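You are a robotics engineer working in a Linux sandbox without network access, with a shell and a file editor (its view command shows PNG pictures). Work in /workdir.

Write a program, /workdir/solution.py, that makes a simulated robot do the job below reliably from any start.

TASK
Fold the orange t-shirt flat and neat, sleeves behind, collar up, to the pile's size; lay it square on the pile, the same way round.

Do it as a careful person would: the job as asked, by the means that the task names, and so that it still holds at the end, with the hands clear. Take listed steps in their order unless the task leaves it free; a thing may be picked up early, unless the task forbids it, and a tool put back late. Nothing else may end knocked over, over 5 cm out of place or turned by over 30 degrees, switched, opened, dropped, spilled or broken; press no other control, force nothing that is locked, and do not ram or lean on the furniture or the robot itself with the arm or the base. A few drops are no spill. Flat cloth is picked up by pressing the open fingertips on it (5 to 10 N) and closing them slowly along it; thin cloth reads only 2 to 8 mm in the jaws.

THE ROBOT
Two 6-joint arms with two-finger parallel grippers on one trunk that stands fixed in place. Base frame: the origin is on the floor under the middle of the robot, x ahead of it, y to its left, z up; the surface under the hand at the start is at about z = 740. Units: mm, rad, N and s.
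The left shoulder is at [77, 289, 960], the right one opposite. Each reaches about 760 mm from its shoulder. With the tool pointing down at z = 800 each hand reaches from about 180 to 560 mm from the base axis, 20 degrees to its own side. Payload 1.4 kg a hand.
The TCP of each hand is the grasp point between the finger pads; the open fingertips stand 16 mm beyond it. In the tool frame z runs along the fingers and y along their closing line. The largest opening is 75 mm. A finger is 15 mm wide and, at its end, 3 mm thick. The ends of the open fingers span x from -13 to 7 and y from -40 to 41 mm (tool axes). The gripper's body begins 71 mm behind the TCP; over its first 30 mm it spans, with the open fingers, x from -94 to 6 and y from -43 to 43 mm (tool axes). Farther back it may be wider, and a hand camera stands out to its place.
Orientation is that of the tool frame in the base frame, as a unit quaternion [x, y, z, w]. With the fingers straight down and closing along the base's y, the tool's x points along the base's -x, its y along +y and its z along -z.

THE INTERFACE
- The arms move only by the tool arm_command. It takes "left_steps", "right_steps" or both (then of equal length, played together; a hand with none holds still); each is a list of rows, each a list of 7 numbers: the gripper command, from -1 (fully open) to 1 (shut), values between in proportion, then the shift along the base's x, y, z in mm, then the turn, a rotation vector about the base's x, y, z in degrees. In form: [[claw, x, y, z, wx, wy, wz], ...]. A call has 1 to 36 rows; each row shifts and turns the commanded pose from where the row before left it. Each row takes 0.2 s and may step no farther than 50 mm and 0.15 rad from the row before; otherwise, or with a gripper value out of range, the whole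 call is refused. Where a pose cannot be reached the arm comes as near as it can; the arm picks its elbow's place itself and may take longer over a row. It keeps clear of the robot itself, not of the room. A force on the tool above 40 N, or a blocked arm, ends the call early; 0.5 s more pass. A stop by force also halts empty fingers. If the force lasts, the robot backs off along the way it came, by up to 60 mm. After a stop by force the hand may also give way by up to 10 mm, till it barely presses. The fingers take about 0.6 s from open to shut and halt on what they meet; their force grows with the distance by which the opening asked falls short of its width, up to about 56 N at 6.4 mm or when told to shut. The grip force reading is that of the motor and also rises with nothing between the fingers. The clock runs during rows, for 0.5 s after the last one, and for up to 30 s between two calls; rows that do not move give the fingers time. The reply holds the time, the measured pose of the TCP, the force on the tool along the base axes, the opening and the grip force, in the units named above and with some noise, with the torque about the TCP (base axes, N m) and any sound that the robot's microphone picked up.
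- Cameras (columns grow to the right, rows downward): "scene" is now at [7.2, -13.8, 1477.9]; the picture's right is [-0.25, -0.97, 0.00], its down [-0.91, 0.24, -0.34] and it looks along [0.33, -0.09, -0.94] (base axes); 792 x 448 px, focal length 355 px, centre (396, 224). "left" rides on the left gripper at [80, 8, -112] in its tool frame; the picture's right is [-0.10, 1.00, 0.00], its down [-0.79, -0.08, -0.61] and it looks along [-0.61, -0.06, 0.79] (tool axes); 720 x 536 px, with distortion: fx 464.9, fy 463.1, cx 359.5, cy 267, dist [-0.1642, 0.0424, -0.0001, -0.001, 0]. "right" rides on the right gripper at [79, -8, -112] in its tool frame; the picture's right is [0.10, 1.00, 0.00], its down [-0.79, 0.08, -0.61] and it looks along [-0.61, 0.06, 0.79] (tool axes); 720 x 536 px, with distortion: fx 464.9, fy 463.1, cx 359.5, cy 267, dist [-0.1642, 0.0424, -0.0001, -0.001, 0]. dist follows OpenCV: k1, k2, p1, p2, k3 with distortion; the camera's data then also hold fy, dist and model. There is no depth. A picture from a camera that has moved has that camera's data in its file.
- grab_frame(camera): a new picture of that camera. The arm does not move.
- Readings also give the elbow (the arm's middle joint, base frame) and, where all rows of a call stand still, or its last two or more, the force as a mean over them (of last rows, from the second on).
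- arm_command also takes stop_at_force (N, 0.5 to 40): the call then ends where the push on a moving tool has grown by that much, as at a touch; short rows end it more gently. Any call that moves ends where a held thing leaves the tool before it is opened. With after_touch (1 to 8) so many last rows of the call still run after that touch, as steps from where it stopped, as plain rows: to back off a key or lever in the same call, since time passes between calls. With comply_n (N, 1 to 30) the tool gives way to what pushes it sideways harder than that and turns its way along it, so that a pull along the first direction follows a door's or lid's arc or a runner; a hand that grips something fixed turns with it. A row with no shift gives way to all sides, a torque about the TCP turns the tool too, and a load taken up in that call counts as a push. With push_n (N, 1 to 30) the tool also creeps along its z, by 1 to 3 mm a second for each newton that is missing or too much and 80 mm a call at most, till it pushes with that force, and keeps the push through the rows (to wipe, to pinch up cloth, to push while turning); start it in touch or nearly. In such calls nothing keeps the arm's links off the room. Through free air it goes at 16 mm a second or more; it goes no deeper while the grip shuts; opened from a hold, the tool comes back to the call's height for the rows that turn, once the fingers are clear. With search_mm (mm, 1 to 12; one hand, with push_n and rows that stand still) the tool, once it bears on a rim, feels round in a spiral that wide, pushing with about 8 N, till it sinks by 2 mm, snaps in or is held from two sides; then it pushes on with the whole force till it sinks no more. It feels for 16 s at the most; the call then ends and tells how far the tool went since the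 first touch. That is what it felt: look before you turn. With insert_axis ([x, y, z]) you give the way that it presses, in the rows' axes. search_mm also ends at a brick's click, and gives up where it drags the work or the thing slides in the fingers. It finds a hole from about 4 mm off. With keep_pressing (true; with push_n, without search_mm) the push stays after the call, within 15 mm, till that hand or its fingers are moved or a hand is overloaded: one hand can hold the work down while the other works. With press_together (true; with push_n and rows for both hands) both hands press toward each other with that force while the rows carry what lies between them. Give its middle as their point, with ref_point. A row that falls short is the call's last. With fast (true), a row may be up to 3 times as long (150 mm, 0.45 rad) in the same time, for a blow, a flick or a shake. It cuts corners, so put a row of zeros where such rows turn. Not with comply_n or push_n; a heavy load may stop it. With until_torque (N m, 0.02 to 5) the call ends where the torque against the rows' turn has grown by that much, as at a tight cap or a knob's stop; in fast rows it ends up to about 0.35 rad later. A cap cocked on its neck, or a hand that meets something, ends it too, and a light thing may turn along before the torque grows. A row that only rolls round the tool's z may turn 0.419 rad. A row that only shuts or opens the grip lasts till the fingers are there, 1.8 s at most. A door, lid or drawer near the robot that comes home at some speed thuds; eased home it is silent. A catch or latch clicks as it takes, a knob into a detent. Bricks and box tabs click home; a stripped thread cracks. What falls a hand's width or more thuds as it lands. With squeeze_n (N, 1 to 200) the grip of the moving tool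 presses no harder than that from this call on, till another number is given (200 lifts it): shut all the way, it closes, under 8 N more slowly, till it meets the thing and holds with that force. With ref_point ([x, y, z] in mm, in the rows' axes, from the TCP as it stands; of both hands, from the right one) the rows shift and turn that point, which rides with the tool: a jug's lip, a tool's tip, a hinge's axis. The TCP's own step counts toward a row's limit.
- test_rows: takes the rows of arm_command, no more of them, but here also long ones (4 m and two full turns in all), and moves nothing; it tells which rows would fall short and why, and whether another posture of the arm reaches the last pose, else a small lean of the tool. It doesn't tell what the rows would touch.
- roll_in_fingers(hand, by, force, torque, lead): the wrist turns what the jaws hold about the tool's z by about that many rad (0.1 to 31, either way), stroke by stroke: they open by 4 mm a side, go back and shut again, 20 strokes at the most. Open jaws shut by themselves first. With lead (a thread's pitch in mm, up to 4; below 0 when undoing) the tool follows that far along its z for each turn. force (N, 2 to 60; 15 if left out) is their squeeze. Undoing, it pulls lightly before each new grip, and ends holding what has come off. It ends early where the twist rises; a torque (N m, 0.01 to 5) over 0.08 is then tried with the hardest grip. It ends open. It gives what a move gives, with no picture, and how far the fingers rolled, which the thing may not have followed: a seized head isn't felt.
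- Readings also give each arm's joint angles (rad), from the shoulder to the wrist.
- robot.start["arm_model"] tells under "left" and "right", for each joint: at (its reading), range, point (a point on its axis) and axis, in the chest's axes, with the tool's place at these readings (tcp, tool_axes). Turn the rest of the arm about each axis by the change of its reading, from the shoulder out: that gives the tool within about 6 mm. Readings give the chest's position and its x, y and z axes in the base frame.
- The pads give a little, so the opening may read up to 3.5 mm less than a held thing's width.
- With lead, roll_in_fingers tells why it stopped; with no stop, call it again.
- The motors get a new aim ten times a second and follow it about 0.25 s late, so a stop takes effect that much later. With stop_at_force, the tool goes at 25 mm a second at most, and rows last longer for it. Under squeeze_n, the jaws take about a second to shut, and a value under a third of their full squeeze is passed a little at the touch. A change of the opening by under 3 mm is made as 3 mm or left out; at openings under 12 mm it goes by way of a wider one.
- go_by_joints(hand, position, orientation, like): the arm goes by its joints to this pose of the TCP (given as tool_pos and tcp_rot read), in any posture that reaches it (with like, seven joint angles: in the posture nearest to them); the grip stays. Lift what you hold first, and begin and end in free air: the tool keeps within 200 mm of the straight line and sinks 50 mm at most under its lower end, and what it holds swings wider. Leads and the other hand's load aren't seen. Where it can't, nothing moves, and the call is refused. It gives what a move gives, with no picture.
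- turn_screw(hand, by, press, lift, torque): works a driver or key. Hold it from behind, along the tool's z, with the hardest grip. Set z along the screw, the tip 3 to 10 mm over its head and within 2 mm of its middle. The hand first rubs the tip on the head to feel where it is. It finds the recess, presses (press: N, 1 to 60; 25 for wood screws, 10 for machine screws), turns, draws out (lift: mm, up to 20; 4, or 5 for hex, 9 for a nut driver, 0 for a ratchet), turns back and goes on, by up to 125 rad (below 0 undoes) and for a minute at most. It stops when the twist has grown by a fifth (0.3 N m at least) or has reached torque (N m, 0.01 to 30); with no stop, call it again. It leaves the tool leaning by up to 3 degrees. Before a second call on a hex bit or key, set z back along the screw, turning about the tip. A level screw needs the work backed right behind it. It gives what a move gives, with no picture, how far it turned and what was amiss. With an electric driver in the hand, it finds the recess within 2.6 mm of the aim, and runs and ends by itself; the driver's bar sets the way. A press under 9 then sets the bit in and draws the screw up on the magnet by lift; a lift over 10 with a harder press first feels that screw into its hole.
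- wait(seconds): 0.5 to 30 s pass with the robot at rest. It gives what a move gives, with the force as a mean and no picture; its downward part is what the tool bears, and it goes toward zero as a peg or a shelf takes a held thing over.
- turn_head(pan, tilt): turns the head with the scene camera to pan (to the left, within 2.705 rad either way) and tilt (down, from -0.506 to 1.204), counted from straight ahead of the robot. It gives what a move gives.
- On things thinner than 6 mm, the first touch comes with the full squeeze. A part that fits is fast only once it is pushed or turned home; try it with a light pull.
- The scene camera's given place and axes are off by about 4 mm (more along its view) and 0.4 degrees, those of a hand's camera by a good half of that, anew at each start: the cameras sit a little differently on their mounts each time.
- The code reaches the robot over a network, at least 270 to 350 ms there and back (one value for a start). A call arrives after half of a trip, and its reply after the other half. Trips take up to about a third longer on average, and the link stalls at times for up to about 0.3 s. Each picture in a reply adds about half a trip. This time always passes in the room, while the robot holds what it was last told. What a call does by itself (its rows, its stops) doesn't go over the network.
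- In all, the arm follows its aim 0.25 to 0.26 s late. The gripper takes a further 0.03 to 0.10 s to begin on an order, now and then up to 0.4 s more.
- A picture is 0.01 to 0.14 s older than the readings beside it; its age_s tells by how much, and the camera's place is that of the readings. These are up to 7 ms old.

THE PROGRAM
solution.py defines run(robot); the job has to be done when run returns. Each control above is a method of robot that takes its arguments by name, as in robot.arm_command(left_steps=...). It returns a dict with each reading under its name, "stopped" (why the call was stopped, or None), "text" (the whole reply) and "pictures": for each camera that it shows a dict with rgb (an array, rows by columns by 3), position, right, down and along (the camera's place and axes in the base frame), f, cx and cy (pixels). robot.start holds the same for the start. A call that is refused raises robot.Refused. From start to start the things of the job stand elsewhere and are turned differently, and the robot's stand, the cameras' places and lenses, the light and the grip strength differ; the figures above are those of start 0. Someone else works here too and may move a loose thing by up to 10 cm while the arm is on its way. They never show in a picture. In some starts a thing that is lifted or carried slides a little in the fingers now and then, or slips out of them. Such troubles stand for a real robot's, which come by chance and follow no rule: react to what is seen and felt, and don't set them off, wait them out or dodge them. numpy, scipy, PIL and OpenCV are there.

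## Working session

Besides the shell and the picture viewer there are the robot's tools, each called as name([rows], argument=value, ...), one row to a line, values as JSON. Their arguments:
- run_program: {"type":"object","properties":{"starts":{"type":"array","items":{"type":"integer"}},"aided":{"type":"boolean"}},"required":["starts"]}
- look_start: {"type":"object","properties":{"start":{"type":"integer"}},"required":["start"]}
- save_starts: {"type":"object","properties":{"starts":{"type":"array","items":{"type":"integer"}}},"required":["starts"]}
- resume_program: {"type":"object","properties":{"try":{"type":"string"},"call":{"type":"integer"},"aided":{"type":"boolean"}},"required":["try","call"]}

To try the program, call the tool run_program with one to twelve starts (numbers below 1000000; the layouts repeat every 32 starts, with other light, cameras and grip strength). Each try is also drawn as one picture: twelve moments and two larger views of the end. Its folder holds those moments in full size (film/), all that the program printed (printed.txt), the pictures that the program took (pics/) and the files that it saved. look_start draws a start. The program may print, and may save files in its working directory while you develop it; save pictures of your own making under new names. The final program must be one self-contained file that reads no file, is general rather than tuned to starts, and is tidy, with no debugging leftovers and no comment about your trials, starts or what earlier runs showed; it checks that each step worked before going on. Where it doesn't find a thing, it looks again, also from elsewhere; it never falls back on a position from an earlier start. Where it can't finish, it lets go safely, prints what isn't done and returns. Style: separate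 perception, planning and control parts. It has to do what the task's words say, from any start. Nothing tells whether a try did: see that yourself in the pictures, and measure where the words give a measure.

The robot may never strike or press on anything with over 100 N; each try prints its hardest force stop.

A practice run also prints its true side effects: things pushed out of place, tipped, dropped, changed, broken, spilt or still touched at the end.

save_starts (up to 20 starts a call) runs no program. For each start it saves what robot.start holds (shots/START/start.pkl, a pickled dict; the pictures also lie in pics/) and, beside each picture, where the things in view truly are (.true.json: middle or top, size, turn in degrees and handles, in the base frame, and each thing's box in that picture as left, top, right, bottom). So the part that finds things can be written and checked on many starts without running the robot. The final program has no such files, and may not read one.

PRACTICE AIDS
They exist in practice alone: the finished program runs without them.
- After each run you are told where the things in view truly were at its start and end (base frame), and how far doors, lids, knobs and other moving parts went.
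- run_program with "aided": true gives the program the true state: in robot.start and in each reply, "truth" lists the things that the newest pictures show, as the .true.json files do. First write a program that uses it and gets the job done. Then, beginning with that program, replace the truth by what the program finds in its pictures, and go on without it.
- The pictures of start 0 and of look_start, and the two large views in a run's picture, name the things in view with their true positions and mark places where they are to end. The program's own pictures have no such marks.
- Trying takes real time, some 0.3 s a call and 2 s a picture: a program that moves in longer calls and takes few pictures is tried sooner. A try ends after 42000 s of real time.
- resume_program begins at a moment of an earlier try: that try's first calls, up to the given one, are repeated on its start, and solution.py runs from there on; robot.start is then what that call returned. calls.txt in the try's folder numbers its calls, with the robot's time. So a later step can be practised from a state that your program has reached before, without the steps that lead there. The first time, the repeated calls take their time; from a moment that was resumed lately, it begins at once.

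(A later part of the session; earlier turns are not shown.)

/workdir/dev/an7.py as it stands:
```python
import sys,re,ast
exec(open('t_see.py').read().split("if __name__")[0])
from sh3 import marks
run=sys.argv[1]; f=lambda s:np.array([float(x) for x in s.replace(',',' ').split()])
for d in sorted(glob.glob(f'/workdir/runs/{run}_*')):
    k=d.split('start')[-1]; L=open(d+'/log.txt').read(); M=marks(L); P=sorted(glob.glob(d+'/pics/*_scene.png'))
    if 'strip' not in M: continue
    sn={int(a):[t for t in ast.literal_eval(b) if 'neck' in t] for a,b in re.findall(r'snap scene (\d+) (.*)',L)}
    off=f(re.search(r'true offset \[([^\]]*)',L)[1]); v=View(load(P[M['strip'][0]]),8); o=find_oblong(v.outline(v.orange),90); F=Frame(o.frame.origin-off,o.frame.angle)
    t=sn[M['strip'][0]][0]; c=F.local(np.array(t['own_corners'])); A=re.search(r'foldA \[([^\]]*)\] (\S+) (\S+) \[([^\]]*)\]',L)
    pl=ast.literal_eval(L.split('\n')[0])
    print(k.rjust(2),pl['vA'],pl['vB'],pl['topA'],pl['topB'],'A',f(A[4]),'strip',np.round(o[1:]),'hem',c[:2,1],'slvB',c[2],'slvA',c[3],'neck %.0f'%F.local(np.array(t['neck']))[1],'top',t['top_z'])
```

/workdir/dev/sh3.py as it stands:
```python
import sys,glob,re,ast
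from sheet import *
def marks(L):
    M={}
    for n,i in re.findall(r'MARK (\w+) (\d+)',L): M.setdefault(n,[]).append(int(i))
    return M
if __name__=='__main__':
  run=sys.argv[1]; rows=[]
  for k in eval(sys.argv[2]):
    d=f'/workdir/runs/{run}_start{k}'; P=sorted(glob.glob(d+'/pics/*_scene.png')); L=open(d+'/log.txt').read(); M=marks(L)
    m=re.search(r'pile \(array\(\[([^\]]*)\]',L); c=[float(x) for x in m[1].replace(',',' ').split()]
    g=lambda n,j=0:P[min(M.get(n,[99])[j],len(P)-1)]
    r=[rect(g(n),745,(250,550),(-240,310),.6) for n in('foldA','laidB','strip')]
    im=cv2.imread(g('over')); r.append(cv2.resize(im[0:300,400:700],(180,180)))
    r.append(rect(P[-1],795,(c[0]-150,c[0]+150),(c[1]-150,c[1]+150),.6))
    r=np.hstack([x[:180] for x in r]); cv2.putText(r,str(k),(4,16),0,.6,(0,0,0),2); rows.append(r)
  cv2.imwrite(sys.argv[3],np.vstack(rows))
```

run_program(starts=[29,24,13,6,22,11,3,4,8,25,1,19], aided=true)

```text
start 29: the program ran to its end; ended at 100 s after 47 calls; force stops 0; side effects: none; picture: runs/016_start29/film.png
truly, at the start (base frame, mm): orange t-shirt middle [436.0, 47.0, 742.0], its own corners (two of the hem, then the upper outer ends) [[200.0, 207.0, 742.0], [210.0, -126.0, 742.0], [558.0, -202.0, 743.0], [544.0, 303.0, 743.0]], the middle of its top edge [639.0, 53.0, 742.0], 100% lying open; folded blue t-shirt middle [373.0, -344.0, 771.0], turned -98.0 degrees; folded white t-shirt middle [371.0, -346.0, 750.0], turned -101.0 degrees
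truly, at the end (base frame, mm): orange t-shirt middle [360.0, -349.0, 798.0], its own corners (two of the hem, then the upper outer ends) [[475.0, -362.0, 798.0], [460.0, -360.0, 798.0], [400.0, -311.0, 798.0], [379.0, -417.0, 794.0]], the middle of its top edge [468.0, -361.0, 805.0], 24% lying open; folded blue t-shirt middle [373.0, -344.0, 771.0], turned -98.0 degrees; folded white t-shirt middle [371.0, -346.0, 750.0], turned -101.0 degrees
truly, parts that move: washing machine start button slides from 0 (shut) to 2 (open) mm: -0 at the start, -0 to -0 on the way, -0 at the end

start 24: the program ran to its end; ended at 103 s after 47 calls; force stops 0; side effects: none; picture: runs/016_start24/film.png
truly, at the start (base frame, mm): orange t-shirt middle [471.0, 95.0, 742.0], its own corners (two of the hem, then the upper outer ends) [[231.0, 249.0, 742.0], [249.0, -84.0, 742.0], [599.0, -151.0, 743.0], [572.0, 353.0, 743.0]], the middle of its top edge [674.0, 106.0, 742.0], 100% lying open; folded blue t-shirt middle [413.0, -346.0, 771.0], turned -94.0 degrees; folded white t-shirt middle [411.0, -346.0, 750.0], turned -97.0 degrees
truly, at the end (base frame, mm): orange t-shirt middle [404.0, -342.0, 799.0], its own corners (two of the hem, then the upper outer ends) [[534.0, -315.0, 794.0], [483.0, -374.0, 796.0], [457.0, -309.0, 815.0], [476.0, -317.0, 783.0]], the middle of its top edge [496.0, -364.0, 795.0], 25% lying open; folded blue t-shirt middle [413.0, -346.0, 771.0], turned -94.0 degrees; folded white t-shirt middle [411.0, -346.0, 750.0], turned -97.0 degrees

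start 13: the program ran to its end; ended at 107 s after 51 calls; force stops 0; side effects: none; picture: runs/016_start13/film.png
truly, at the start (base frame, mm): orange t-shirt middle [438.0, -16.0, 742.0], its own corners (two of the hem, then the upper outer ends) [[211.0, 156.0, 742.0], [203.0, -177.0, 742.0], [547.0, -271.0, 743.0], [559.0, 233.0, 743.0]], the middle of its top edge [641.0, -21.0, 742.0], 100% lying open; folded blue t-shirt middle [293.0, -383.0, 771.0], turned -85.0 degrees; folded white t-shirt middle [294.0, -377.0, 750.0], turned -88.0 degrees
truly, at the end (base frame, mm): orange t-shirt middle [290.0, -376.0, 796.0], its own corners (two of the hem, then the upper outer ends) [[410.0, -370.0, 796.0], [406.0, -391.0, 792.0], [307.0, -339.0, 797.0], [333.0, -435.0, 794.0]], the middle of its top edge [386.0, -385.0, 822.0], 24% lying open; folded blue t-shirt middle [293.0, -383.0, 771.0], turned -85.0 degrees; folded white t-shirt middle [294.0, -377.0, 750.0], turned -88.0 degrees
truly, parts that move: washing machine start button slides from 0 (shut) to 2 (open) mm: -0 at the start, -0 to -0 on the way, -0 at the end

start 6: the program ran to its end; ended at 99 s after 47 calls; force stops 0; side effects: none; picture: runs/016_start6/film.png
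truly, at the start (base frame, mm): orange t-shirt middle [462.0, 21.0, 742.0], its own corners (two of the hem, then the upper outer ends) [[221.0, 173.0, 742.0], [241.0, -159.0, 742.0], [592.0, -224.0, 743.0], [561.0, 280.0, 743.0]], the middle of its top edge [665.0, 33.0, 742.0], 100% lying open; folded blue t-shirt middle [299.0, -353.0, 771.0], turned -94.0 degrees; folded white t-shirt middle [297.0, -354.0, 750.0], turned -96.0 degrees
truly, at the end (base frame, mm): orange t-shirt middle [304.0, -333.0, 797.0], its own corners (two of the hem, then the upper outer ends) [[435.0, -289.0, 778.0], [411.0, -408.0, 789.0], [321.0, -291.0, 799.0], [319.0, -392.0, 793.0]], the middle of its top edge [394.0, -346.0, 806.0], 25% lying open; folded blue t-shirt middle [299.0, -353.0, 771.0], turned -94.0 degrees; folded white t-shirt middle [297.0, -354.0, 750.0], turned -96.0 degrees
truly, parts that move: washing machine start button slides from 0 (shut) to 2 (open) mm: -0 at the start, -0 to -0 on the way, -0 at the end

start 22: the program ran to its end; ended at 69 s after 29 calls; force stops 0; side effects: sport tee is still touched; picture: runs/016_start22/film.png
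truly, at the start (base frame, mm): orange t-shirt middle [449.0, 69.0, 742.0], its own corners (two of the hem, then the upper outer ends) [[246.0, 269.0, 742.0], [195.0, -60.0, 742.0], [524.0, -198.0, 743.0], [601.0, 301.0, 743.0]], the middle of its top edge [650.0, 38.0, 742.0], 100% lying open; folded blue t-shirt middle [321.0, -323.0, 771.0], turned -84.0 degrees; folded white t-shirt middle [321.0, -316.0, 750.0], turned -87.0 degrees
truly, at the end (base frame, mm): orange t-shirt middle [427.0, 81.0, 745.0], its own corners (two of the hem, then the upper outer ends) [[385.0, -149.0, 742.0], [550.0, -141.0, 742.0], [619.0, 213.0, 742.0], [442.0, 197.0, 741.0]], the middle of its top edge [392.0, 276.0, 742.0], 69% lying open; folded blue t-shirt middle [321.0, -323.0, 771.0], turned -84.0 degrees; folded white t-shirt middle [321.0, -316.0, 750.0], turned -87.0 degrees
unfinished: the shirt's side could not be pinched up

start 11: the program ran to its end; ended at 123 s after 55 calls; force stops 0; side effects: none; picture: runs/016_start11/film.png
truly, at the start (base frame, mm): orange t-shirt middle [578.0, 107.0, 742.0], its own corners (two of the hem, then the upper outer ends) [[324.0, 236.0, 742.0], [374.0, -93.0, 742.0], [730.0, -125.0, 743.0], [654.0, 373.0, 743.0]], the middle of its top edge [779.0, 137.0, 742.0], 100% lying open; folded blue t-shirt middle [503.0, -341.0, 771.0], turned -77.0 degrees; folded white t-shirt middle [502.0, -332.0, 750.0], turned -80.0 degrees
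truly, at the end (base frame, mm): orange t-shirt middle [496.0, -323.0, 798.0], its own corners (two of the hem, then the upper outer ends) [[603.0, -282.0, 785.0], [592.0, -319.0, 787.0], [521.0, -259.0, 808.0], [548.0, -380.0, 790.0]], the middle of its top edge [589.0, -261.0, 803.0], 23% lying open; folded blue t-shirt middle [503.0, -341.0, 771.0], turned -77.0 degrees; folded white t-shirt middle [502.0, -332.0, 750.0], turned -80.0 degrees

start 3: the program ran to its end; ended at 106 s after 47 calls; force stops 0; side effects: none; picture: runs/016_start3/film.png
truly, at the start (base frame, mm): orange t-shirt middle [537.0, 82.0, 742.0], its own corners (two of the hem, then the upper outer ends) [[313.0, 257.0, 742.0], [299.0, -75.0, 742.0], [642.0, -175.0, 743.0], [662.0, 329.0, 743.0]], the middle of its top edge [740.0, 73.0, 742.0], 100% lying open; folded blue t-shirt middle [407.0, -243.0, 771.0], turned -99.0 degrees; folded white t-shirt middle [405.0, -245.0, 750.0], turned -101.0 degrees
truly, at the end (base frame, mm): orange t-shirt middle [403.0, -233.0, 802.0], its own corners (two of the hem, then the upper outer ends) [[470.0, -276.0, 783.0], [508.0, -290.0, 791.0], [430.0, -176.0, 798.0], [416.0, -288.0, 808.0]], the middle of its top edge [507.0, -235.0, 817.0], 21% lying open; folded blue t-shirt middle [407.0, -243.0, 771.0], turned -99.0 degrees; folded white t-shirt middle [405.0, -245.0, 750.0], turned -101.0 degrees

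start 4: the program ran to its end; ended at 101 s after 48 calls; force stops 0; side effects: none; picture: runs/016_start4/film.png
truly, at the start (base frame, mm): orange t-shirt middle [424.0, 20.0, 742.0], its own corners (two of the hem, then the upper outer ends) [[199.0, 194.0, 742.0], [187.0, -139.0, 742.0], [530.0, -237.0, 743.0], [548.0, 268.0, 743.0]], the middle of its top edge [627.0, 12.0, 742.0], 100% lying open; folded blue t-shirt middle [435.0, -399.0, 771.0], turned -93.0 degrees; folded white t-shirt middle [433.0, -399.0, 750.0], turned -95.0 degrees
truly, at the end (base frame, mm): orange t-shirt middle [424.0, -401.0, 799.0], its own corners (two of the hem, then the upper outer ends) [[555.0, -351.0, 793.0], [533.0, -471.0, 791.0], [445.0, -361.0, 804.0], [448.0, -446.0, 798.0]], the middle of its top edge [522.0, -422.0, 802.0], 24% lying open; folded blue t-shirt middle [434.0, -399.0, 771.0], turned -93.0 degrees; folded white t-shirt middle [433.0, -399.0, 750.0], turned -95.0 degrees
truly, parts that move: washing machine start button slides from 0 (shut) to 2 (open) mm: -0 at the start, -0 to -0 on the way, -0 at the end

start 8: the program ran to its end; ended at 99 s after 47 calls; force stops 0; side effects: none; picture: runs/016_start8/film.png
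truly, at the start (base frame, mm): orange t-shirt middle [496.0, -72.0, 742.0], its own corners (two of the hem, then the upper outer ends) [[284.0, 119.0, 742.0], [248.0, -212.0, 742.0], [582.0, -335.0, 743.0], [638.0, 166.0, 743.0]], the middle of its top edge [698.0, -94.0, 742.0], 100% lying open; folded blue t-shirt middle [443.0, -500.0, 771.0], turned -113.0 degrees; folded white t-shirt middle [441.0, -492.0, 750.0], turned -116.0 degrees
truly, at the end (base frame, mm): orange t-shirt middle [435.0, -501.0, 800.0], its own corners (two of the hem, then the upper outer ends) [[551.0, -496.0, 793.0], [496.0, -572.0, 796.0], [484.0, -466.0, 811.0], [440.0, -556.0, 797.0]], the middle of its top edge [532.0, -546.0, 795.0], 25% lying open; folded blue t-shirt middle [443.0, -500.0, 771.0], turned -113.0 degrees; folded white t-shirt middle [441.0, -492.0, 750.0], turned -116.0 degrees

start 25: the program ran to its end; ended at 101 s after 47 calls; force stops 0; side effects: none; picture: runs/016_start25/film.png
truly, at the start (base frame, mm): orange t-shirt middle [434.0, 24.0, 742.0], its own corners (two of the hem, then the upper outer ends) [[230.0, 223.0, 742.0], [180.0, -106.0, 742.0], [510.0, -243.0, 743.0], [585.0, 256.0, 743.0]], the middle of its top edge [635.0, -7.0, 742.0], 100% lying open; folded blue t-shirt middle [324.0, -404.0, 771.0], turned -107.0 degrees; folded white t-shirt middle [322.0, -400.0, 750.0], turned -109.0 degrees
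truly, at the end (base frame, mm): orange t-shirt middle [308.0, -420.0, 797.0], its own corners (two of the hem, then the upper outer ends) [[419.0, -432.0, 783.0], [398.0, -495.0, 797.0], [358.0, -388.0, 800.0], [416.0, -398.0, 787.0]], the middle of its top edge [397.0, -471.0, 801.0], 27% lying open; folded blue t-shirt middle [324.0, -404.0, 771.0], turned -107.0 degrees; folded white t-shirt middle [322.0, -400.0, 750.0], turned -109.0 degrees
truly, parts that move: washing machine start button slides from 0 (shut) to 2 (open) mm: -0 at the start, -0 to -0 on the way, -0 at the end

start 1: the program ran to its end; ended at 109 s after 50 calls; force stops 0; side effects: none; picture: runs/016_start1/film.png
truly, at the start (base frame, mm): orange t-shirt middle [482.0, 81.0, 742.0], its own corners (two of the hem, then the upper outer ends) [[282.0, 284.0, 742.0], [226.0, -45.0, 742.0], [553.0, -187.0, 743.0], [637.0, 310.0, 743.0]], the middle of its top edge [682.0, 47.0, 742.0], 100% lying open; folded blue t-shirt middle [368.0, -380.0, 771.0], turned -91.0 degrees; folded white t-shirt middle [366.0, -378.0, 750.0], turned -94.0 degrees
truly, at the end (base frame, mm): orange t-shirt middle [356.0, -359.0, 797.0], its own corners (two of the hem, then the upper outer ends) [[454.0, -353.0, 791.0], [460.0, -405.0, 793.0], [383.0, -297.0, 804.0], [407.0, -411.0, 803.0]], the middle of its top edge [460.0, -343.0, 810.0], 24% lying open; folded blue t-shirt middle [368.0, -380.0, 771.0], turned -91.0 degrees; folded white t-shirt middle [366.0, -378.0, 750.0], turned -94.0 degrees

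start 19: the program ran to its end; ended at 102 s after 48 calls; force stops 0; side effects: none; picture: runs/016_start19/film.png
truly, at the start (base frame, mm): orange t-shirt middle [404.0, 3.0, 742.0], its own corners (two of the hem, then the upper outer ends) [[172.0, 168.0, 742.0], [173.0, -165.0, 742.0], [520.0, -249.0, 743.0], [518.0, 256.0, 743.0]], the middle of its top edge [607.0, 4.0, 742.0], 100% lying open; folded blue t-shirt middle [302.0, -484.0, 771.0], turned -81.0 degrees; folded white t-shirt middle [302.0, -475.0, 750.0], turned -84.0 degrees
truly, at the end (base frame, mm): orange t-shirt middle [322.0, -472.0, 796.0], its own corners (two of the hem, then the upper outer ends) [[455.0, -435.0, 750.0], [464.0, -532.0, 761.0], [329.0, -426.0, 814.0], [314.0, -537.0, 795.0]], the middle of its top edge [375.0, -466.0, 789.0], 25% lying open; folded blue t-shirt middle [302.0, -484.0, 771.0], turned -81.0 degrees; folded white t-shirt middle [302.0, -475.0, 750.0], turned -84.0 degrees
```

```bash
cd /workdir/dev; ls; wc -l p*.py e11.py devhead.py; cat e11.py
```

```text
an1.py
an2.py
an3.py
an4.py
an5.py
an6.py
an7.py
core.py
devhead.py
devlib.py
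devlib2.py
dry.py
e1.py
e10.py
e11.py
e2.py
e3.py
e4.py
e5.py
e6.py
e7.py
e8.py
e9.py
fake.py
fake2.py
kin.py
lib0.py
lib1.py
log.txt
p0_head.py
p1_see.py
p2_arm.py
p3_job.py
sh2.py
sh3.py
sheet.py
sol_e7.py
t_see.py
vis.py
   73 p0_head.py
  245 p1_see.py
  199 p2_arm.py
  178 p3_job.py
   56 e11.py
   31 devhead.py
  782 total
def package_state(j,Q,pile):
    v=View(snap(j,'lay'),PILE_HEIGHT+14); o=v.outline(v.orange)
    own=Q.local(o); L=side_lines(Q,o,90,own[:,0].max()-45)
    if L is None: return own[:,0].max(),None
    mid=(L[0]+L[1])/2
    log('package far %.0f'%own[:,0].max(),'mid',np.polyval(mid,[0,229]),'W',np.polyval(L[0]-L[1],[100,190]))
    return own[:,0].max(),mid
def hang_to_pile(j,strip,pile):
    H=j.hands; h='right'; arm=j.arms[h]; top=PILE_HEIGHT; up=strip.length-P['lc']
    F=j.for_hand(h,strip.frame); R=level_tool(arm,F(up,0,2),F.angle-90)
    j.sight({h:Key(F(up,strip.width/2-35,8),R,75.)},j.outline,8,F.v[:2])
    L=side_lines(strip.frame,j.outline,up-50,up+50); mid=np.polyval((L[0]+L[1])/2,up); log('half line W %.0f mid %.0f'%(np.polyval(L[0]-L[1],up),mid))
    F=j.for_hand(h,strip.frame).moved(0,mid+P['dv']); spot={h:Key(F(up,0,2),R,75.)}
    H.hover(spot,way=45.)
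    for lift in P['lifts']+[None]:
        H.pinch(spot,{h:np.zeros(3)},P['fc']); v=View(snap(j,'pinched'),8); own=strip.frame.local(v.outline(v.orange,3000))
        u,v=F.local(H.pose(h)[0]); Lh=own[:,0].max()-u; log('got %.0f %.0f free %.0f'%(u-up,v,Lh))
        if lift is None: break
        t=F(up,0,lift); H.go({h:[Key(t,R,None,25.),Key(t+1.2*UP,R,40.),Key(t,R,75.),Key(t+1.2*UP,R,75.)]})
    j.eyes.robot.grab_frame(camera='right')
    H.go({h:[Key(F(u,v,40),R,None,25.),Key(F(u+P['fwd'],v,Lh+80),R,None,P['rise'])]}); snap(j,'hang')
    Q0=pile.frame.moved(pile.length/2-114.5,0); Q=j.for_hand(h,Q0)
    yaw=max(Q.angle-90,arm.heading(Q(0,0))-112); R=pointing_down(yaw); end=229-Lh; sf=P['foot']; log('yaw lack',yaw-Q.angle+90)
    def key(s,z,lean,st,v=0,opening=None):
        tip=Q(s,v,top+z); lean=min(lean,P['lean'],float(np.interp(tip[0],[193,215,260,330],[-22,0,0,45])))
        return Key(tip,leaning(R,Q.u,lean),opening,st)
    keys=[key(sf+10,Lh+45,0,35.),key(sf,Lh-5,0,25.),key(sf-.45*Lh,.72*Lh,0,25.),key(sf-.8*Lh,.42*Lh,20,25.),key(end+20,32,38,22.)]
    H.go({h:keys[:1]}); snap(j,'over'); H.go({h:keys[1:]})
    far,_=package_state(j,Q0,pile); end=end+20-float(np.clip(far-226,8,40))
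    H.go({h:[key(end,20,45,15.)]}); package_state(j,Q0,pile); w=P['wr']
    back=min(P['back'],Q(end,0)[0]-196)
    H.go({h:[key(end,22,45,15.,0,w),key(end,23.5,45,15.,0,w),key(end,25,45,15.,0,w),key(end-.6*back,48,45,15.),key(end-back,85,30,20.),key(end-back+25,140,0,40.)]})
    H.park([h]); snap(j,'end')
D=dict(topA=(205,150),topB=(195,145),vA=(97,86),W=(180,172),drag=(32,15),shift=20,spread=6,lc=218,wr=40.,fc=10,fwd=10,rise=35.,foot=285,dv=1,lifts=[12],lean=45,back=50)
VAR={29:dict(),
     24:dict(lifts=[35]),
     13:dict(lifts=[12,12]),
     6:dict(lifts=[35],foot=260),
     22:dict(lifts=[60]),
     11:dict(lifts=[12,12],foot=260),
     3:dict(lifts=[35],lean=0,wr=60.),
     4:dict(lifts=[60],foot=260),
     8:dict(lifts=[12],foot=260,lc=210),
     25:dict(lifts=[12],wr=60.),
     1:dict(lifts=[25,25]),
     19:dict(lifts=[35],wr=60.)}
HEM={29:(205,40),1:(254,120),25:(205,58),13:(207,-10),4:(193,27),6:(231,7),22:(220,104),24:(240,82),19:(172,2),11:(349,71),8:(266,-46),3:(306,91)}
P={}
def pick(robot):
    t=next(t for t in robot.start['truth'] if 'orange' in t['name']); hem=np.mean(t['own_corners'][:2],0)[:2]
    P.update({**D,**VAR[min(HEM,key=lambda k:np.linalg.norm(hem-HEM[k]))]}); log(P)
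def rest(j,strip): hang_to_pile(j,strip,j.pile)
def run(robot):
    pick(robot); j=Job(Spy(robot))
    try: rest(j,j.make_strip())
    except Unfinished as e: log('UNFINISHED',e); print('unfinished:',e)
```

```bash
cd /workdir/dev; python sh3.py 016 "[29,24,13,6,11,3]" /tmp/a.png; python sh3.py 016 "[4,8,25,1,19]" /tmp/b.png; python an7.py 016
```

```text
Traceback (most recent call last):
  File "/workdir/dev/an7.py", line 12, in <module>
    print(k.rjust(2),pl['vA'],pl['vB'],pl['topA'],pl['topB'],'A',f(A[4]),'strip',np.round(o[1:]),'hem',c[:2,1],'slvB',c[2],'slvA',c[3],'neck %.0f'%F.local(np.array(t['neck']))[1],'top',t['top_z'])
                              ~~^^^^^^
KeyError: 'vB'
```

View /tmp/a.png

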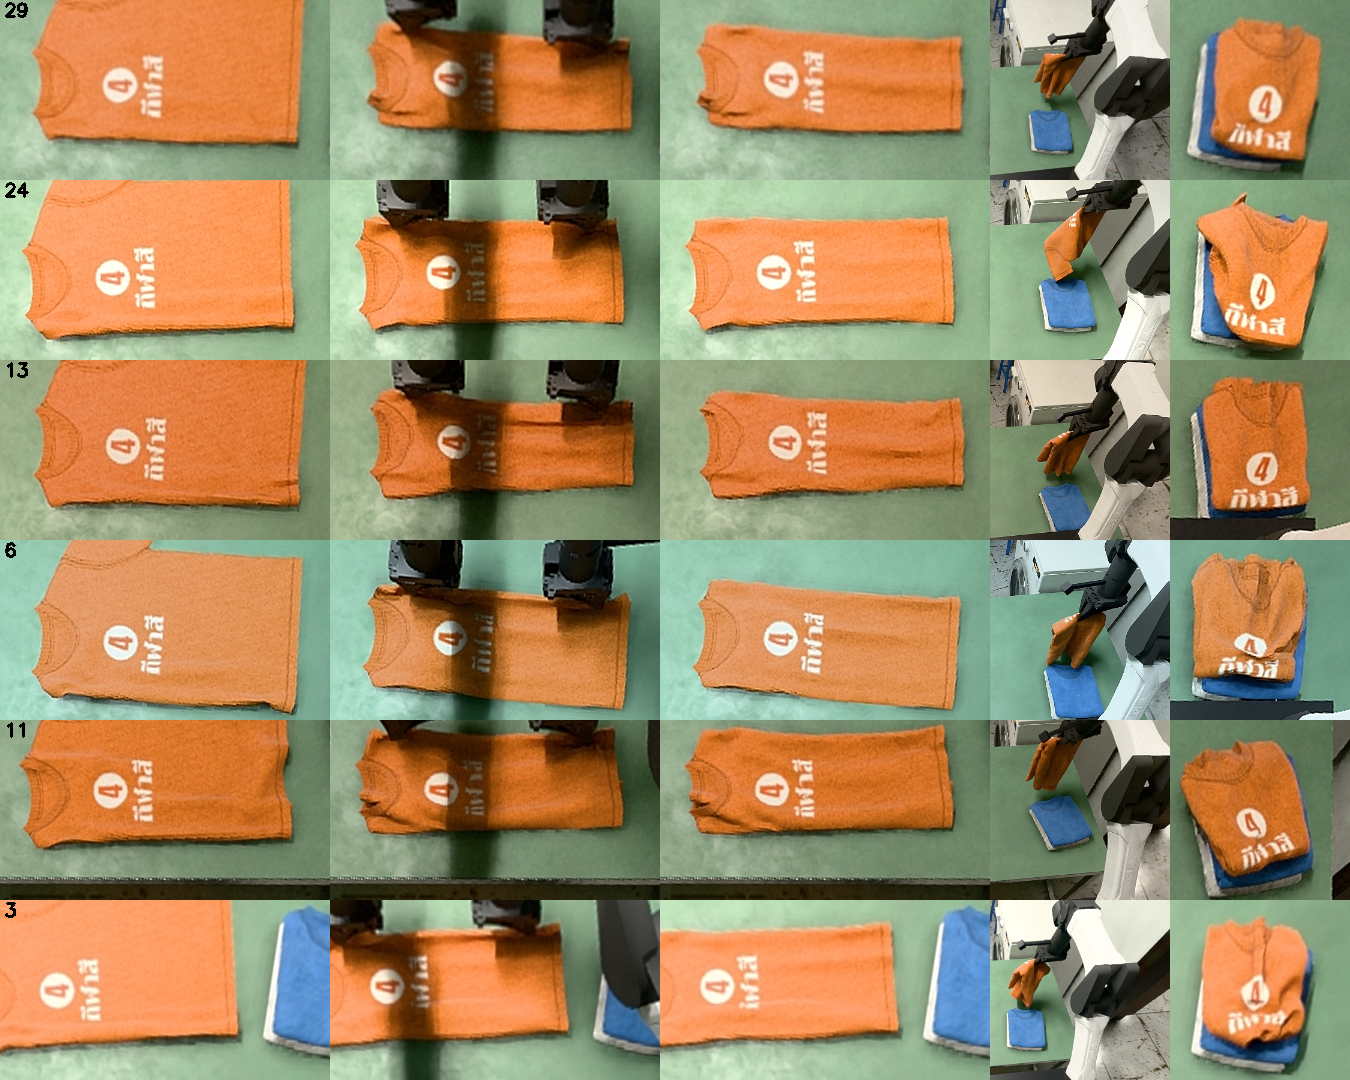

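View /tmp/b.png

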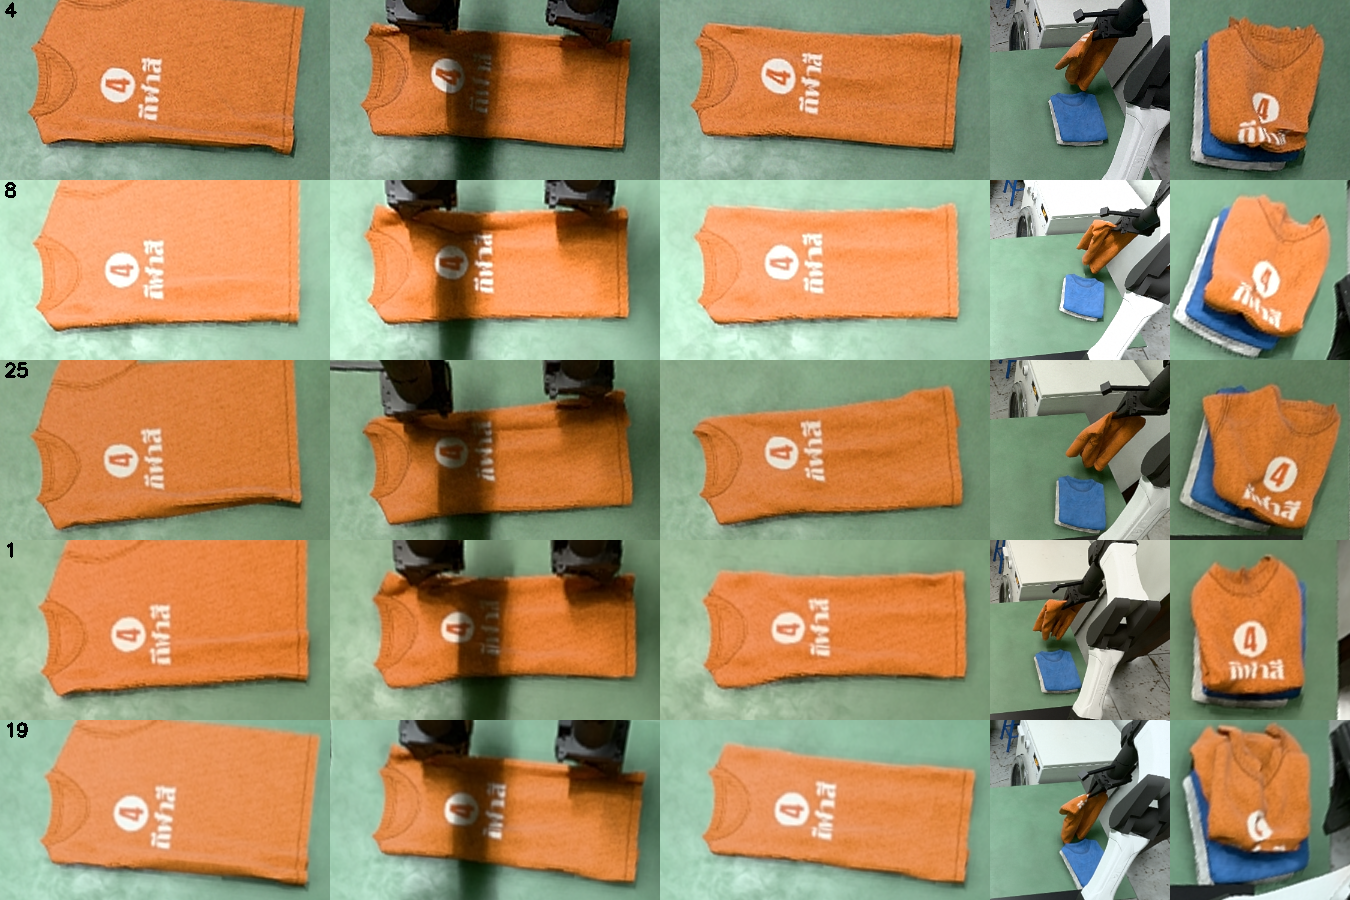

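```bash
cd /workdir/dev; cat p0_head.py p1_see.py
```

```text
"""Fold a T-shirt (sides and sleeves behind, then in half) and lay it on the pile.

Units are mm and degrees. A Frame on a garment has u from its lower edge toward the collar
and v to the left of that.
"""
import math
import re
from collections import namedtuple

import cv2
import numpy as np
from scipy.optimize import minimize
from scipy.spatial import cKDTree
from scipy.spatial.transform import Rotation

TABLE_Z = 740.0
PILE_HEIGHT = 42.0
HANDS = ("left", "right")
FULL_OPENING = 75.0
TIP = np.array([-3.0, 0.0, 16.0])      # middle of the fingertips, in tool axes
UP = np.array([0.0, 0.0, 1.0])


class Unfinished(Exception):
    """The job cannot be carried on; the message says what is not done."""


# ---------------------------------------------------------------- geometry

def turn(axis, degrees):
    axis = np.asarray(axis, float)
    return cv2.Rodrigues(axis * math.radians(degrees) / np.linalg.norm(axis))[0]


def rotvec(matrix):
    return Rotation.from_matrix(matrix).as_rotvec()


def pointing_down(yaw):
    """Fingers straight down, closing along the v of a frame that is turned by yaw."""
    return turn(UP, yaw) @ np.diag([-1.0, 1.0, -1.0])


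def wrapped(degrees):
    return (degrees + 180.0) % 360.0 - 180.0


class Frame:
    """A level frame; calling it gives the base-frame point at (u, v, height over the table)."""

    def __init__(self, origin, angle):
        self.origin = np.array([origin[0], origin[1], TABLE_Z])
        self.angle = wrapped(angle)
        self.u, self.v, _ = turn(UP, angle).T

    def __call__(self, u, v, height=0.0):
        return self.origin + u * self.u + v * self.v + height * UP

    def moved(self, u, v, angle=0.0):
        return Frame(self(u, v), self.angle + angle)

    def local(self, points):
        return (np.asarray(points)[..., :2] - self.origin[:2]) @ np.array([self.u[:2], self.v[:2]]).T

    def placed(self, points):
        return points @ np.array([self.u[:2], self.v[:2]]) + self.origin[:2]

    def toward(self, other, part, pivot):
        """The frame on its way to the other one, its point (pivot, 0) going in a straight line."""
        middle = (1 - part) * self(pivot, 0) + part * other(pivot, 0)
        return Frame(middle, self.angle + part * wrapped(other.angle - self.angle)).moved(-pivot, 0)


# ---------------------------------------------------------------- perception

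VIEW_X, VIEW_Y, VIEW_STEP = (140.0, 900.0), (-720.0, 640.0), 2.0
CLEAR_ROWS = 180        # rows of a hand camera's picture that the fingers never cover

Shirt = namedtuple("Shirt", "frame length width outline")      # outline in the frame's own axes
Oblong = namedtuple("Oblong", "frame length width taper bulge")


def square(size):
    return np.ones((size, size), np.uint8)


def colours(image):
    """Masks of the orange shirt, the blue shirt on the pile and the green table."""
    r, g, b = cv2.split(image)
    return ((r > 1.15 * g) & (r > 1.4 * b) & (r > 50),
            (b > 1.2 * g) & (b > 1.6 * r) & (b > 60),
            (g > 1.08 * r) & (g > 1.04 * b) & (g > 35))


class View:
    """A scene picture resampled on a level plane (rows along x, columns along y), split by colour."""

    def __init__(self, picture, height):
        x = np.arange(*VIEW_X, VIEW_STEP, dtype=np.float32)[:, None]
        y = np.arange(*VIEW_Y, VIEW_STEP, dtype=np.float32)[None, :]
        eye = np.asarray(picture["position"], float)

        def along(name):
            axis = picture[name]
            return (x - eye[0]) * axis[0] + (y - eye[1]) * axis[1] + (TABLE_Z + height - eye[2]) * axis[2]

        depth = along("along")
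        column = (picture["cx"] + picture["f"] * along("right") / depth).astype(np.float32)
        row = (picture["cy"] + picture["f"] * along("down") / depth).astype(np.float32)
        image = cv2.remap(np.ascontiguousarray(picture["rgb"]), column, row, cv2.INTER_LINEAR)
        self.image = cv2.blur(image.astype(np.float32), (2, 2))
        self.orange, self.blue, self.table = colours(self.image)

    @staticmethod
    def contour(mask, least_area):
        """Row and column of the pixels round the largest patch of the mask, or None."""
        mask = cv2.morphologyEx(mask.astype(np.uint8), cv2.MORPH_OPEN, square(3))
        contours = cv2.findContours(mask, cv2.RETR_EXTERNAL, cv2.CHAIN_APPROX_NONE)[0]
        largest = max(contours, key=cv2.contourArea, default=None)
        if largest is None or cv2.contourArea(largest) * VIEW_STEP ** 2 < least_area:
            return None
        return largest[:, 0, ::-1]

    @staticmethod
    def points(pixels):
        return (pixels - 0.5) * VIEW_STEP + [VIEW_X[0], VIEW_Y[0]]

    def outline(self, mask, least_area=12000):
        pixels = self.contour(mask, least_area)
        return None if pixels is None else self.points(pixels)

    def free_outline(self):
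        """The part of the shirt's outline that borders on the table, not on something in front of it."""
        pixels = self.contour(self.orange, 6000)
        if pixels is None:
            return None
        other = cv2.morphologyEx((~self.orange & ~self.table).astype(np.uint8), cv2.MORPH_OPEN, square(5))
        free = pixels[cv2.dilate(other, square(9))[pixels[:, 0], pixels[:, 1]] == 0]
        return self.points(free) if len(free) > 40 else None

    def near_edge(self):
        """The x at which the table top comes into sight in front of the robot."""
        ahead = slice(int((-150 - VIEW_Y[0]) / VIEW_STEP), int((300 - VIEW_Y[0]) / VIEW_STEP))
        covered = (self.table | self.orange)[:, ahead].mean(axis=1) > 0.9
        return VIEW_X[0] + VIEW_STEP * np.argmax(covered)


def fit_line(points):
    """Slope and offset of the second coordinate over the first, leaving out stray points."""
    kept = points
    for _ in range(3):
        line = np.polyfit(kept[:, 0], kept[:, 1], 1)
        miss = np.abs(np.polyval(line, points[:, 0]) - points[:, 1])
        kept = points[miss <= max(2.0, 2.0 * np.median(miss))]
    return line


def through_collar(frame, outline, width, sides):
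    """The frame set from the hem's middle (as the unfolded sides show it) through the middle of the collar."""
    own = frame.local(outline)
    u, v = own.T
    edges = [side * v[(u > 25) & (u < 110) & (np.abs(side * v - width / 2) < 25)] for side in sides]
    shifts = [side * (np.median(edge) - width / 2) for side, edge in zip(sides, edges) if len(edge) > 15]
    hem = np.array([65.0, np.mean(shifts) if shifts else 0.0])
    points = [own[(np.abs(side * v - 60) < 25) & (u > 0.8 * u.max())] for side in (1, -1)]
    if min(map(len, points)) < 10:
        return frame
    neck = np.mean([point[point[:, 0] > point[:, 0].max() - 5].mean(axis=0) for point in points], axis=0)
    slope = (neck[1] - hem[1]) / (neck[0] - hem[0])
    return frame.moved(0, hem[1] - slope * hem[0], math.degrees(math.atan(slope)))


def mirror_axes(outline):
    """Frames along the likeliest mirror axes of an outline, the best first."""
    tree, middle = cKDTree(outline), (outline.max(axis=0) + outline.min(axis=0)) / 2

    def frame_at(axis):
        return Frame(middle, axis[0]).moved(0, axis[1])

    def asymmetry(axis, cap=40):
        frame = frame_at(axis)
        return np.minimum(tree.query(frame.placed(frame.local(outline[::8]) * [1, -1]))[0], cap).mean()

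    guesses = [min(((angle, shift) for angle in range(first, first + 45, 5) for shift in (-30, -10, 10, 30)),
                   key=asymmetry) for first in range(-25, 155, 45)]
    for axis in sorted(guesses, key=asymmetry):
        for cap in (30, 8):
            options = {"initial_simplex": np.array(axis) + [[0, 0], [cap / 8, 0], [0, cap / 2]], "xatol": 0.1}
            axis = minimize(asymmetry, axis, (cap,), "Nelder-Mead", options=options).x
        if asymmetry(axis, 8) < 6.0:
            yield frame_at(axis)


def find_shirt(view):
    """The spread-out shirt: a mirror-like outline with sleeves wider than its body. None if there is none."""
    outline = view.free_outline()
    for frame in () if outline is None else mirror_axes(outline):
        u, v = frame.local(outline).T
        if u[np.argmax(np.abs(v))] < (u.min() + u.max()) / 2:
            frame, u, v = frame.moved(0, 0, 180), -u, -v
        length = u.max() - u.min()
        body = np.abs(v[(u > u.min() + 0.1 * length) & (u < u.min() + 0.5 * length)])
        if len(body) < 40 or np.abs(v).max() < 1.3 * np.median(body) or length < 2.2 * np.median(body):
            continue
        width = 2 * np.median(body)
        hem = u[(u < u.min() + 25) & (np.abs(v) < 0.4 * width)]
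        frame = through_collar(frame.moved(np.median(hem) if len(hem) > 20 else u.min(), 0), outline, width, (1, -1))
        own = frame.local(outline)
        return Shirt(frame, own[:, 0].max(), width, own)
    return None


def follow(shape, frame, outline):
    """The frame shifted and turned till the shape (in its axes) lies on the outline, and the share that does."""
    tree = cKDTree(outline)
    shape = shape[::4]
    for reach in (80, 50, 30, 30, 20, 20, 12, 12, 8, 8, 8):
        distance, index = tree.query(frame.placed(shape))
        near = distance < reach
        if near.sum() < 10:
            return frame, 0.0
        own, seen = shape[near], outline[index[near]]
        a, b = own - own.mean(axis=0), seen - seen.mean(axis=0)
        angle = math.degrees(math.atan2(np.sum(a[:, 0] * b[:, 1] - a[:, 1] * b[:, 0]), np.sum(a * b)))
        frame = Frame(seen.mean(axis=0), angle).moved(*-own.mean(axis=0))
    return frame, np.mean(tree.query(frame.placed(shape))[0] < 10)


def find_oblong(outline, angle):
    """A folded garment whose collar points roughly along angle; the frame is in the middle of its lower edge."""
    if outline is None:
        return None
    middle, _, tilt = cv2.minAreaRect(outline.astype(np.float32))
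    frame = Frame(middle, (tilt - angle + 45) % 90 - 45 + angle)
    own = frame.local(outline)
    half = own.max(axis=0)
    sides = [own[(np.abs(own[:, 0] + 0.08 * half[0]) < 0.72 * half[0]) & (side * own[:, 1] > 0)] for side in (1, -1)]
    if min(len(side) for side in sides) < 20:
        return None
    left, right = (fit_line(side) for side in sides)
    frame = frame.moved(0, (left[1] + right[1]) / 2, math.degrees(math.atan((left[0] + right[0]) / 2)))
    u, v = frame.local(outline).T
    width = left[1] - right[1]
    lower = u[(u < 0) & (np.abs(v) < 0.4 * width)]
    if len(lower) < 10:
        return None
    start = np.percentile(lower, 35)
    bulge = max(np.abs(v).max() - width / 2, start - u.min())
    return Oblong(frame.moved(start, 0), u.max() - start, width, math.degrees(left[0] - right[0]), bulge)


def side_lines(frame, outline, start, end):
    """Lines (v over u) along the left and the right side of a folded garment; None if one is hidden."""
    own = frame.local(outline)
    own = own[(own[:, 0] > start) & (own[:, 0] < end)]
    middle = (own[:, 1].max() + own[:, 1].min()) / 2
    sides = [own[side * (own[:, 1] - middle) > 45] for side in (1, -1)]
    return [fit_line(side) for side in sides] if min(map(len, sides)) > 15 else None


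def close_outline(picture, height):
    """The cloth's edge that a hand camera sees ahead of its fingers, as points on a level plane."""
    r, g, b = cv2.split(cv2.blur(picture["rgb"][:CLEAR_ROWS].astype(np.float32), (3, 3)))
    pixels = View.contour((r > 1.15 * g) & (r > 1.4 * b) & (r > 30), 8000)
    if pixels is None:
        return None
    printed = cv2.dilate(((r > 0.95 * g) & (b > 0.7 * r) & (r > 215)).astype(np.uint8), square(11))
    inside = (pixels > 2).all(axis=1) & (pixels < np.array(r.shape) - 3).all(axis=1)
    pixels = pixels[inside & (printed[pixels[:, 0], pixels[:, 1]] == 0)]
    if len(pixels) < 120:
        return None
    pixels = pixels[::len(pixels) // 60, ::-1].astype(float)
    lens = np.array([[picture["f"], 0, picture["cx"]], [0, picture.get("fy", picture["f"]), picture["cy"]], [0, 0, 1]])
    flat = cv2.undistortPoints(pixels[:, None], lens, np.asarray(picture.get("dist", np.zeros(5)), float))[:, 0]
    rays = flat @ np.array([picture["right"], picture["down"]]) + picture["along"]
    eye = np.asarray(picture["position"], float)
    return (eye + rays * (TABLE_Z + height - eye[2]) / rays[:, 2:])[:, :2]


def hand_bias(picture, height, tip, outline, expected):
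    """What to add to a place in the scene view for this hand to meet it, from an edge that both cameras see."""
    points = close_outline(picture, height)
    if points is None:
        return None
    weights = 1 / (1 + np.sum((points - picture["position"][:2]) ** 2, axis=1) / 50 ** 2)
    weights /= weights.sum()
    tree = cKDTree(outline)

    def misses(guess):
        return tree.query((points - tip[:2]) @ turn(UP, guess[2])[:2, :2].T + tip[:2] - guess[:2])[0]

    def cost(guess, cap):
        doubt = np.sum((guess[:2] - expected) ** 2) / 25 ** 2 + (guess[2] / 8) ** 2
        return weights @ np.minimum(misses(guess), cap) ** 2 + doubt

    steps = range(-30, 31, 5)
    best = min((np.append(expected + [x, y], 0.0) for x in steps for y in steps), key=lambda guess: cost(guess, 10))
    simplex = best + np.vstack([np.zeros(3), 3 * np.eye(3)])
    best = minimize(cost, best, (5,), "Nelder-Mead", options={"initial_simplex": simplex, "xatol": 0.2}).x
    log('bias', best, round(weights @ (misses(best) < 4), 2))  #DEV
    return best[:2] if weights @ (misses(best) < 4) > 0.7 else None


class Eyes:
    def __init__(self, robot):
        self.robot = robot
        self.face()

    def face(self, pan=-0.1, tilt=1.1):
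        self.robot.turn_head(pan=pan, tilt=tilt)

    def picture(self, camera="scene"):
        return self.robot.grab_frame(camera=camera)["pictures"][camera]

    def look(self, height):
        return View(self.picture(), height)
```

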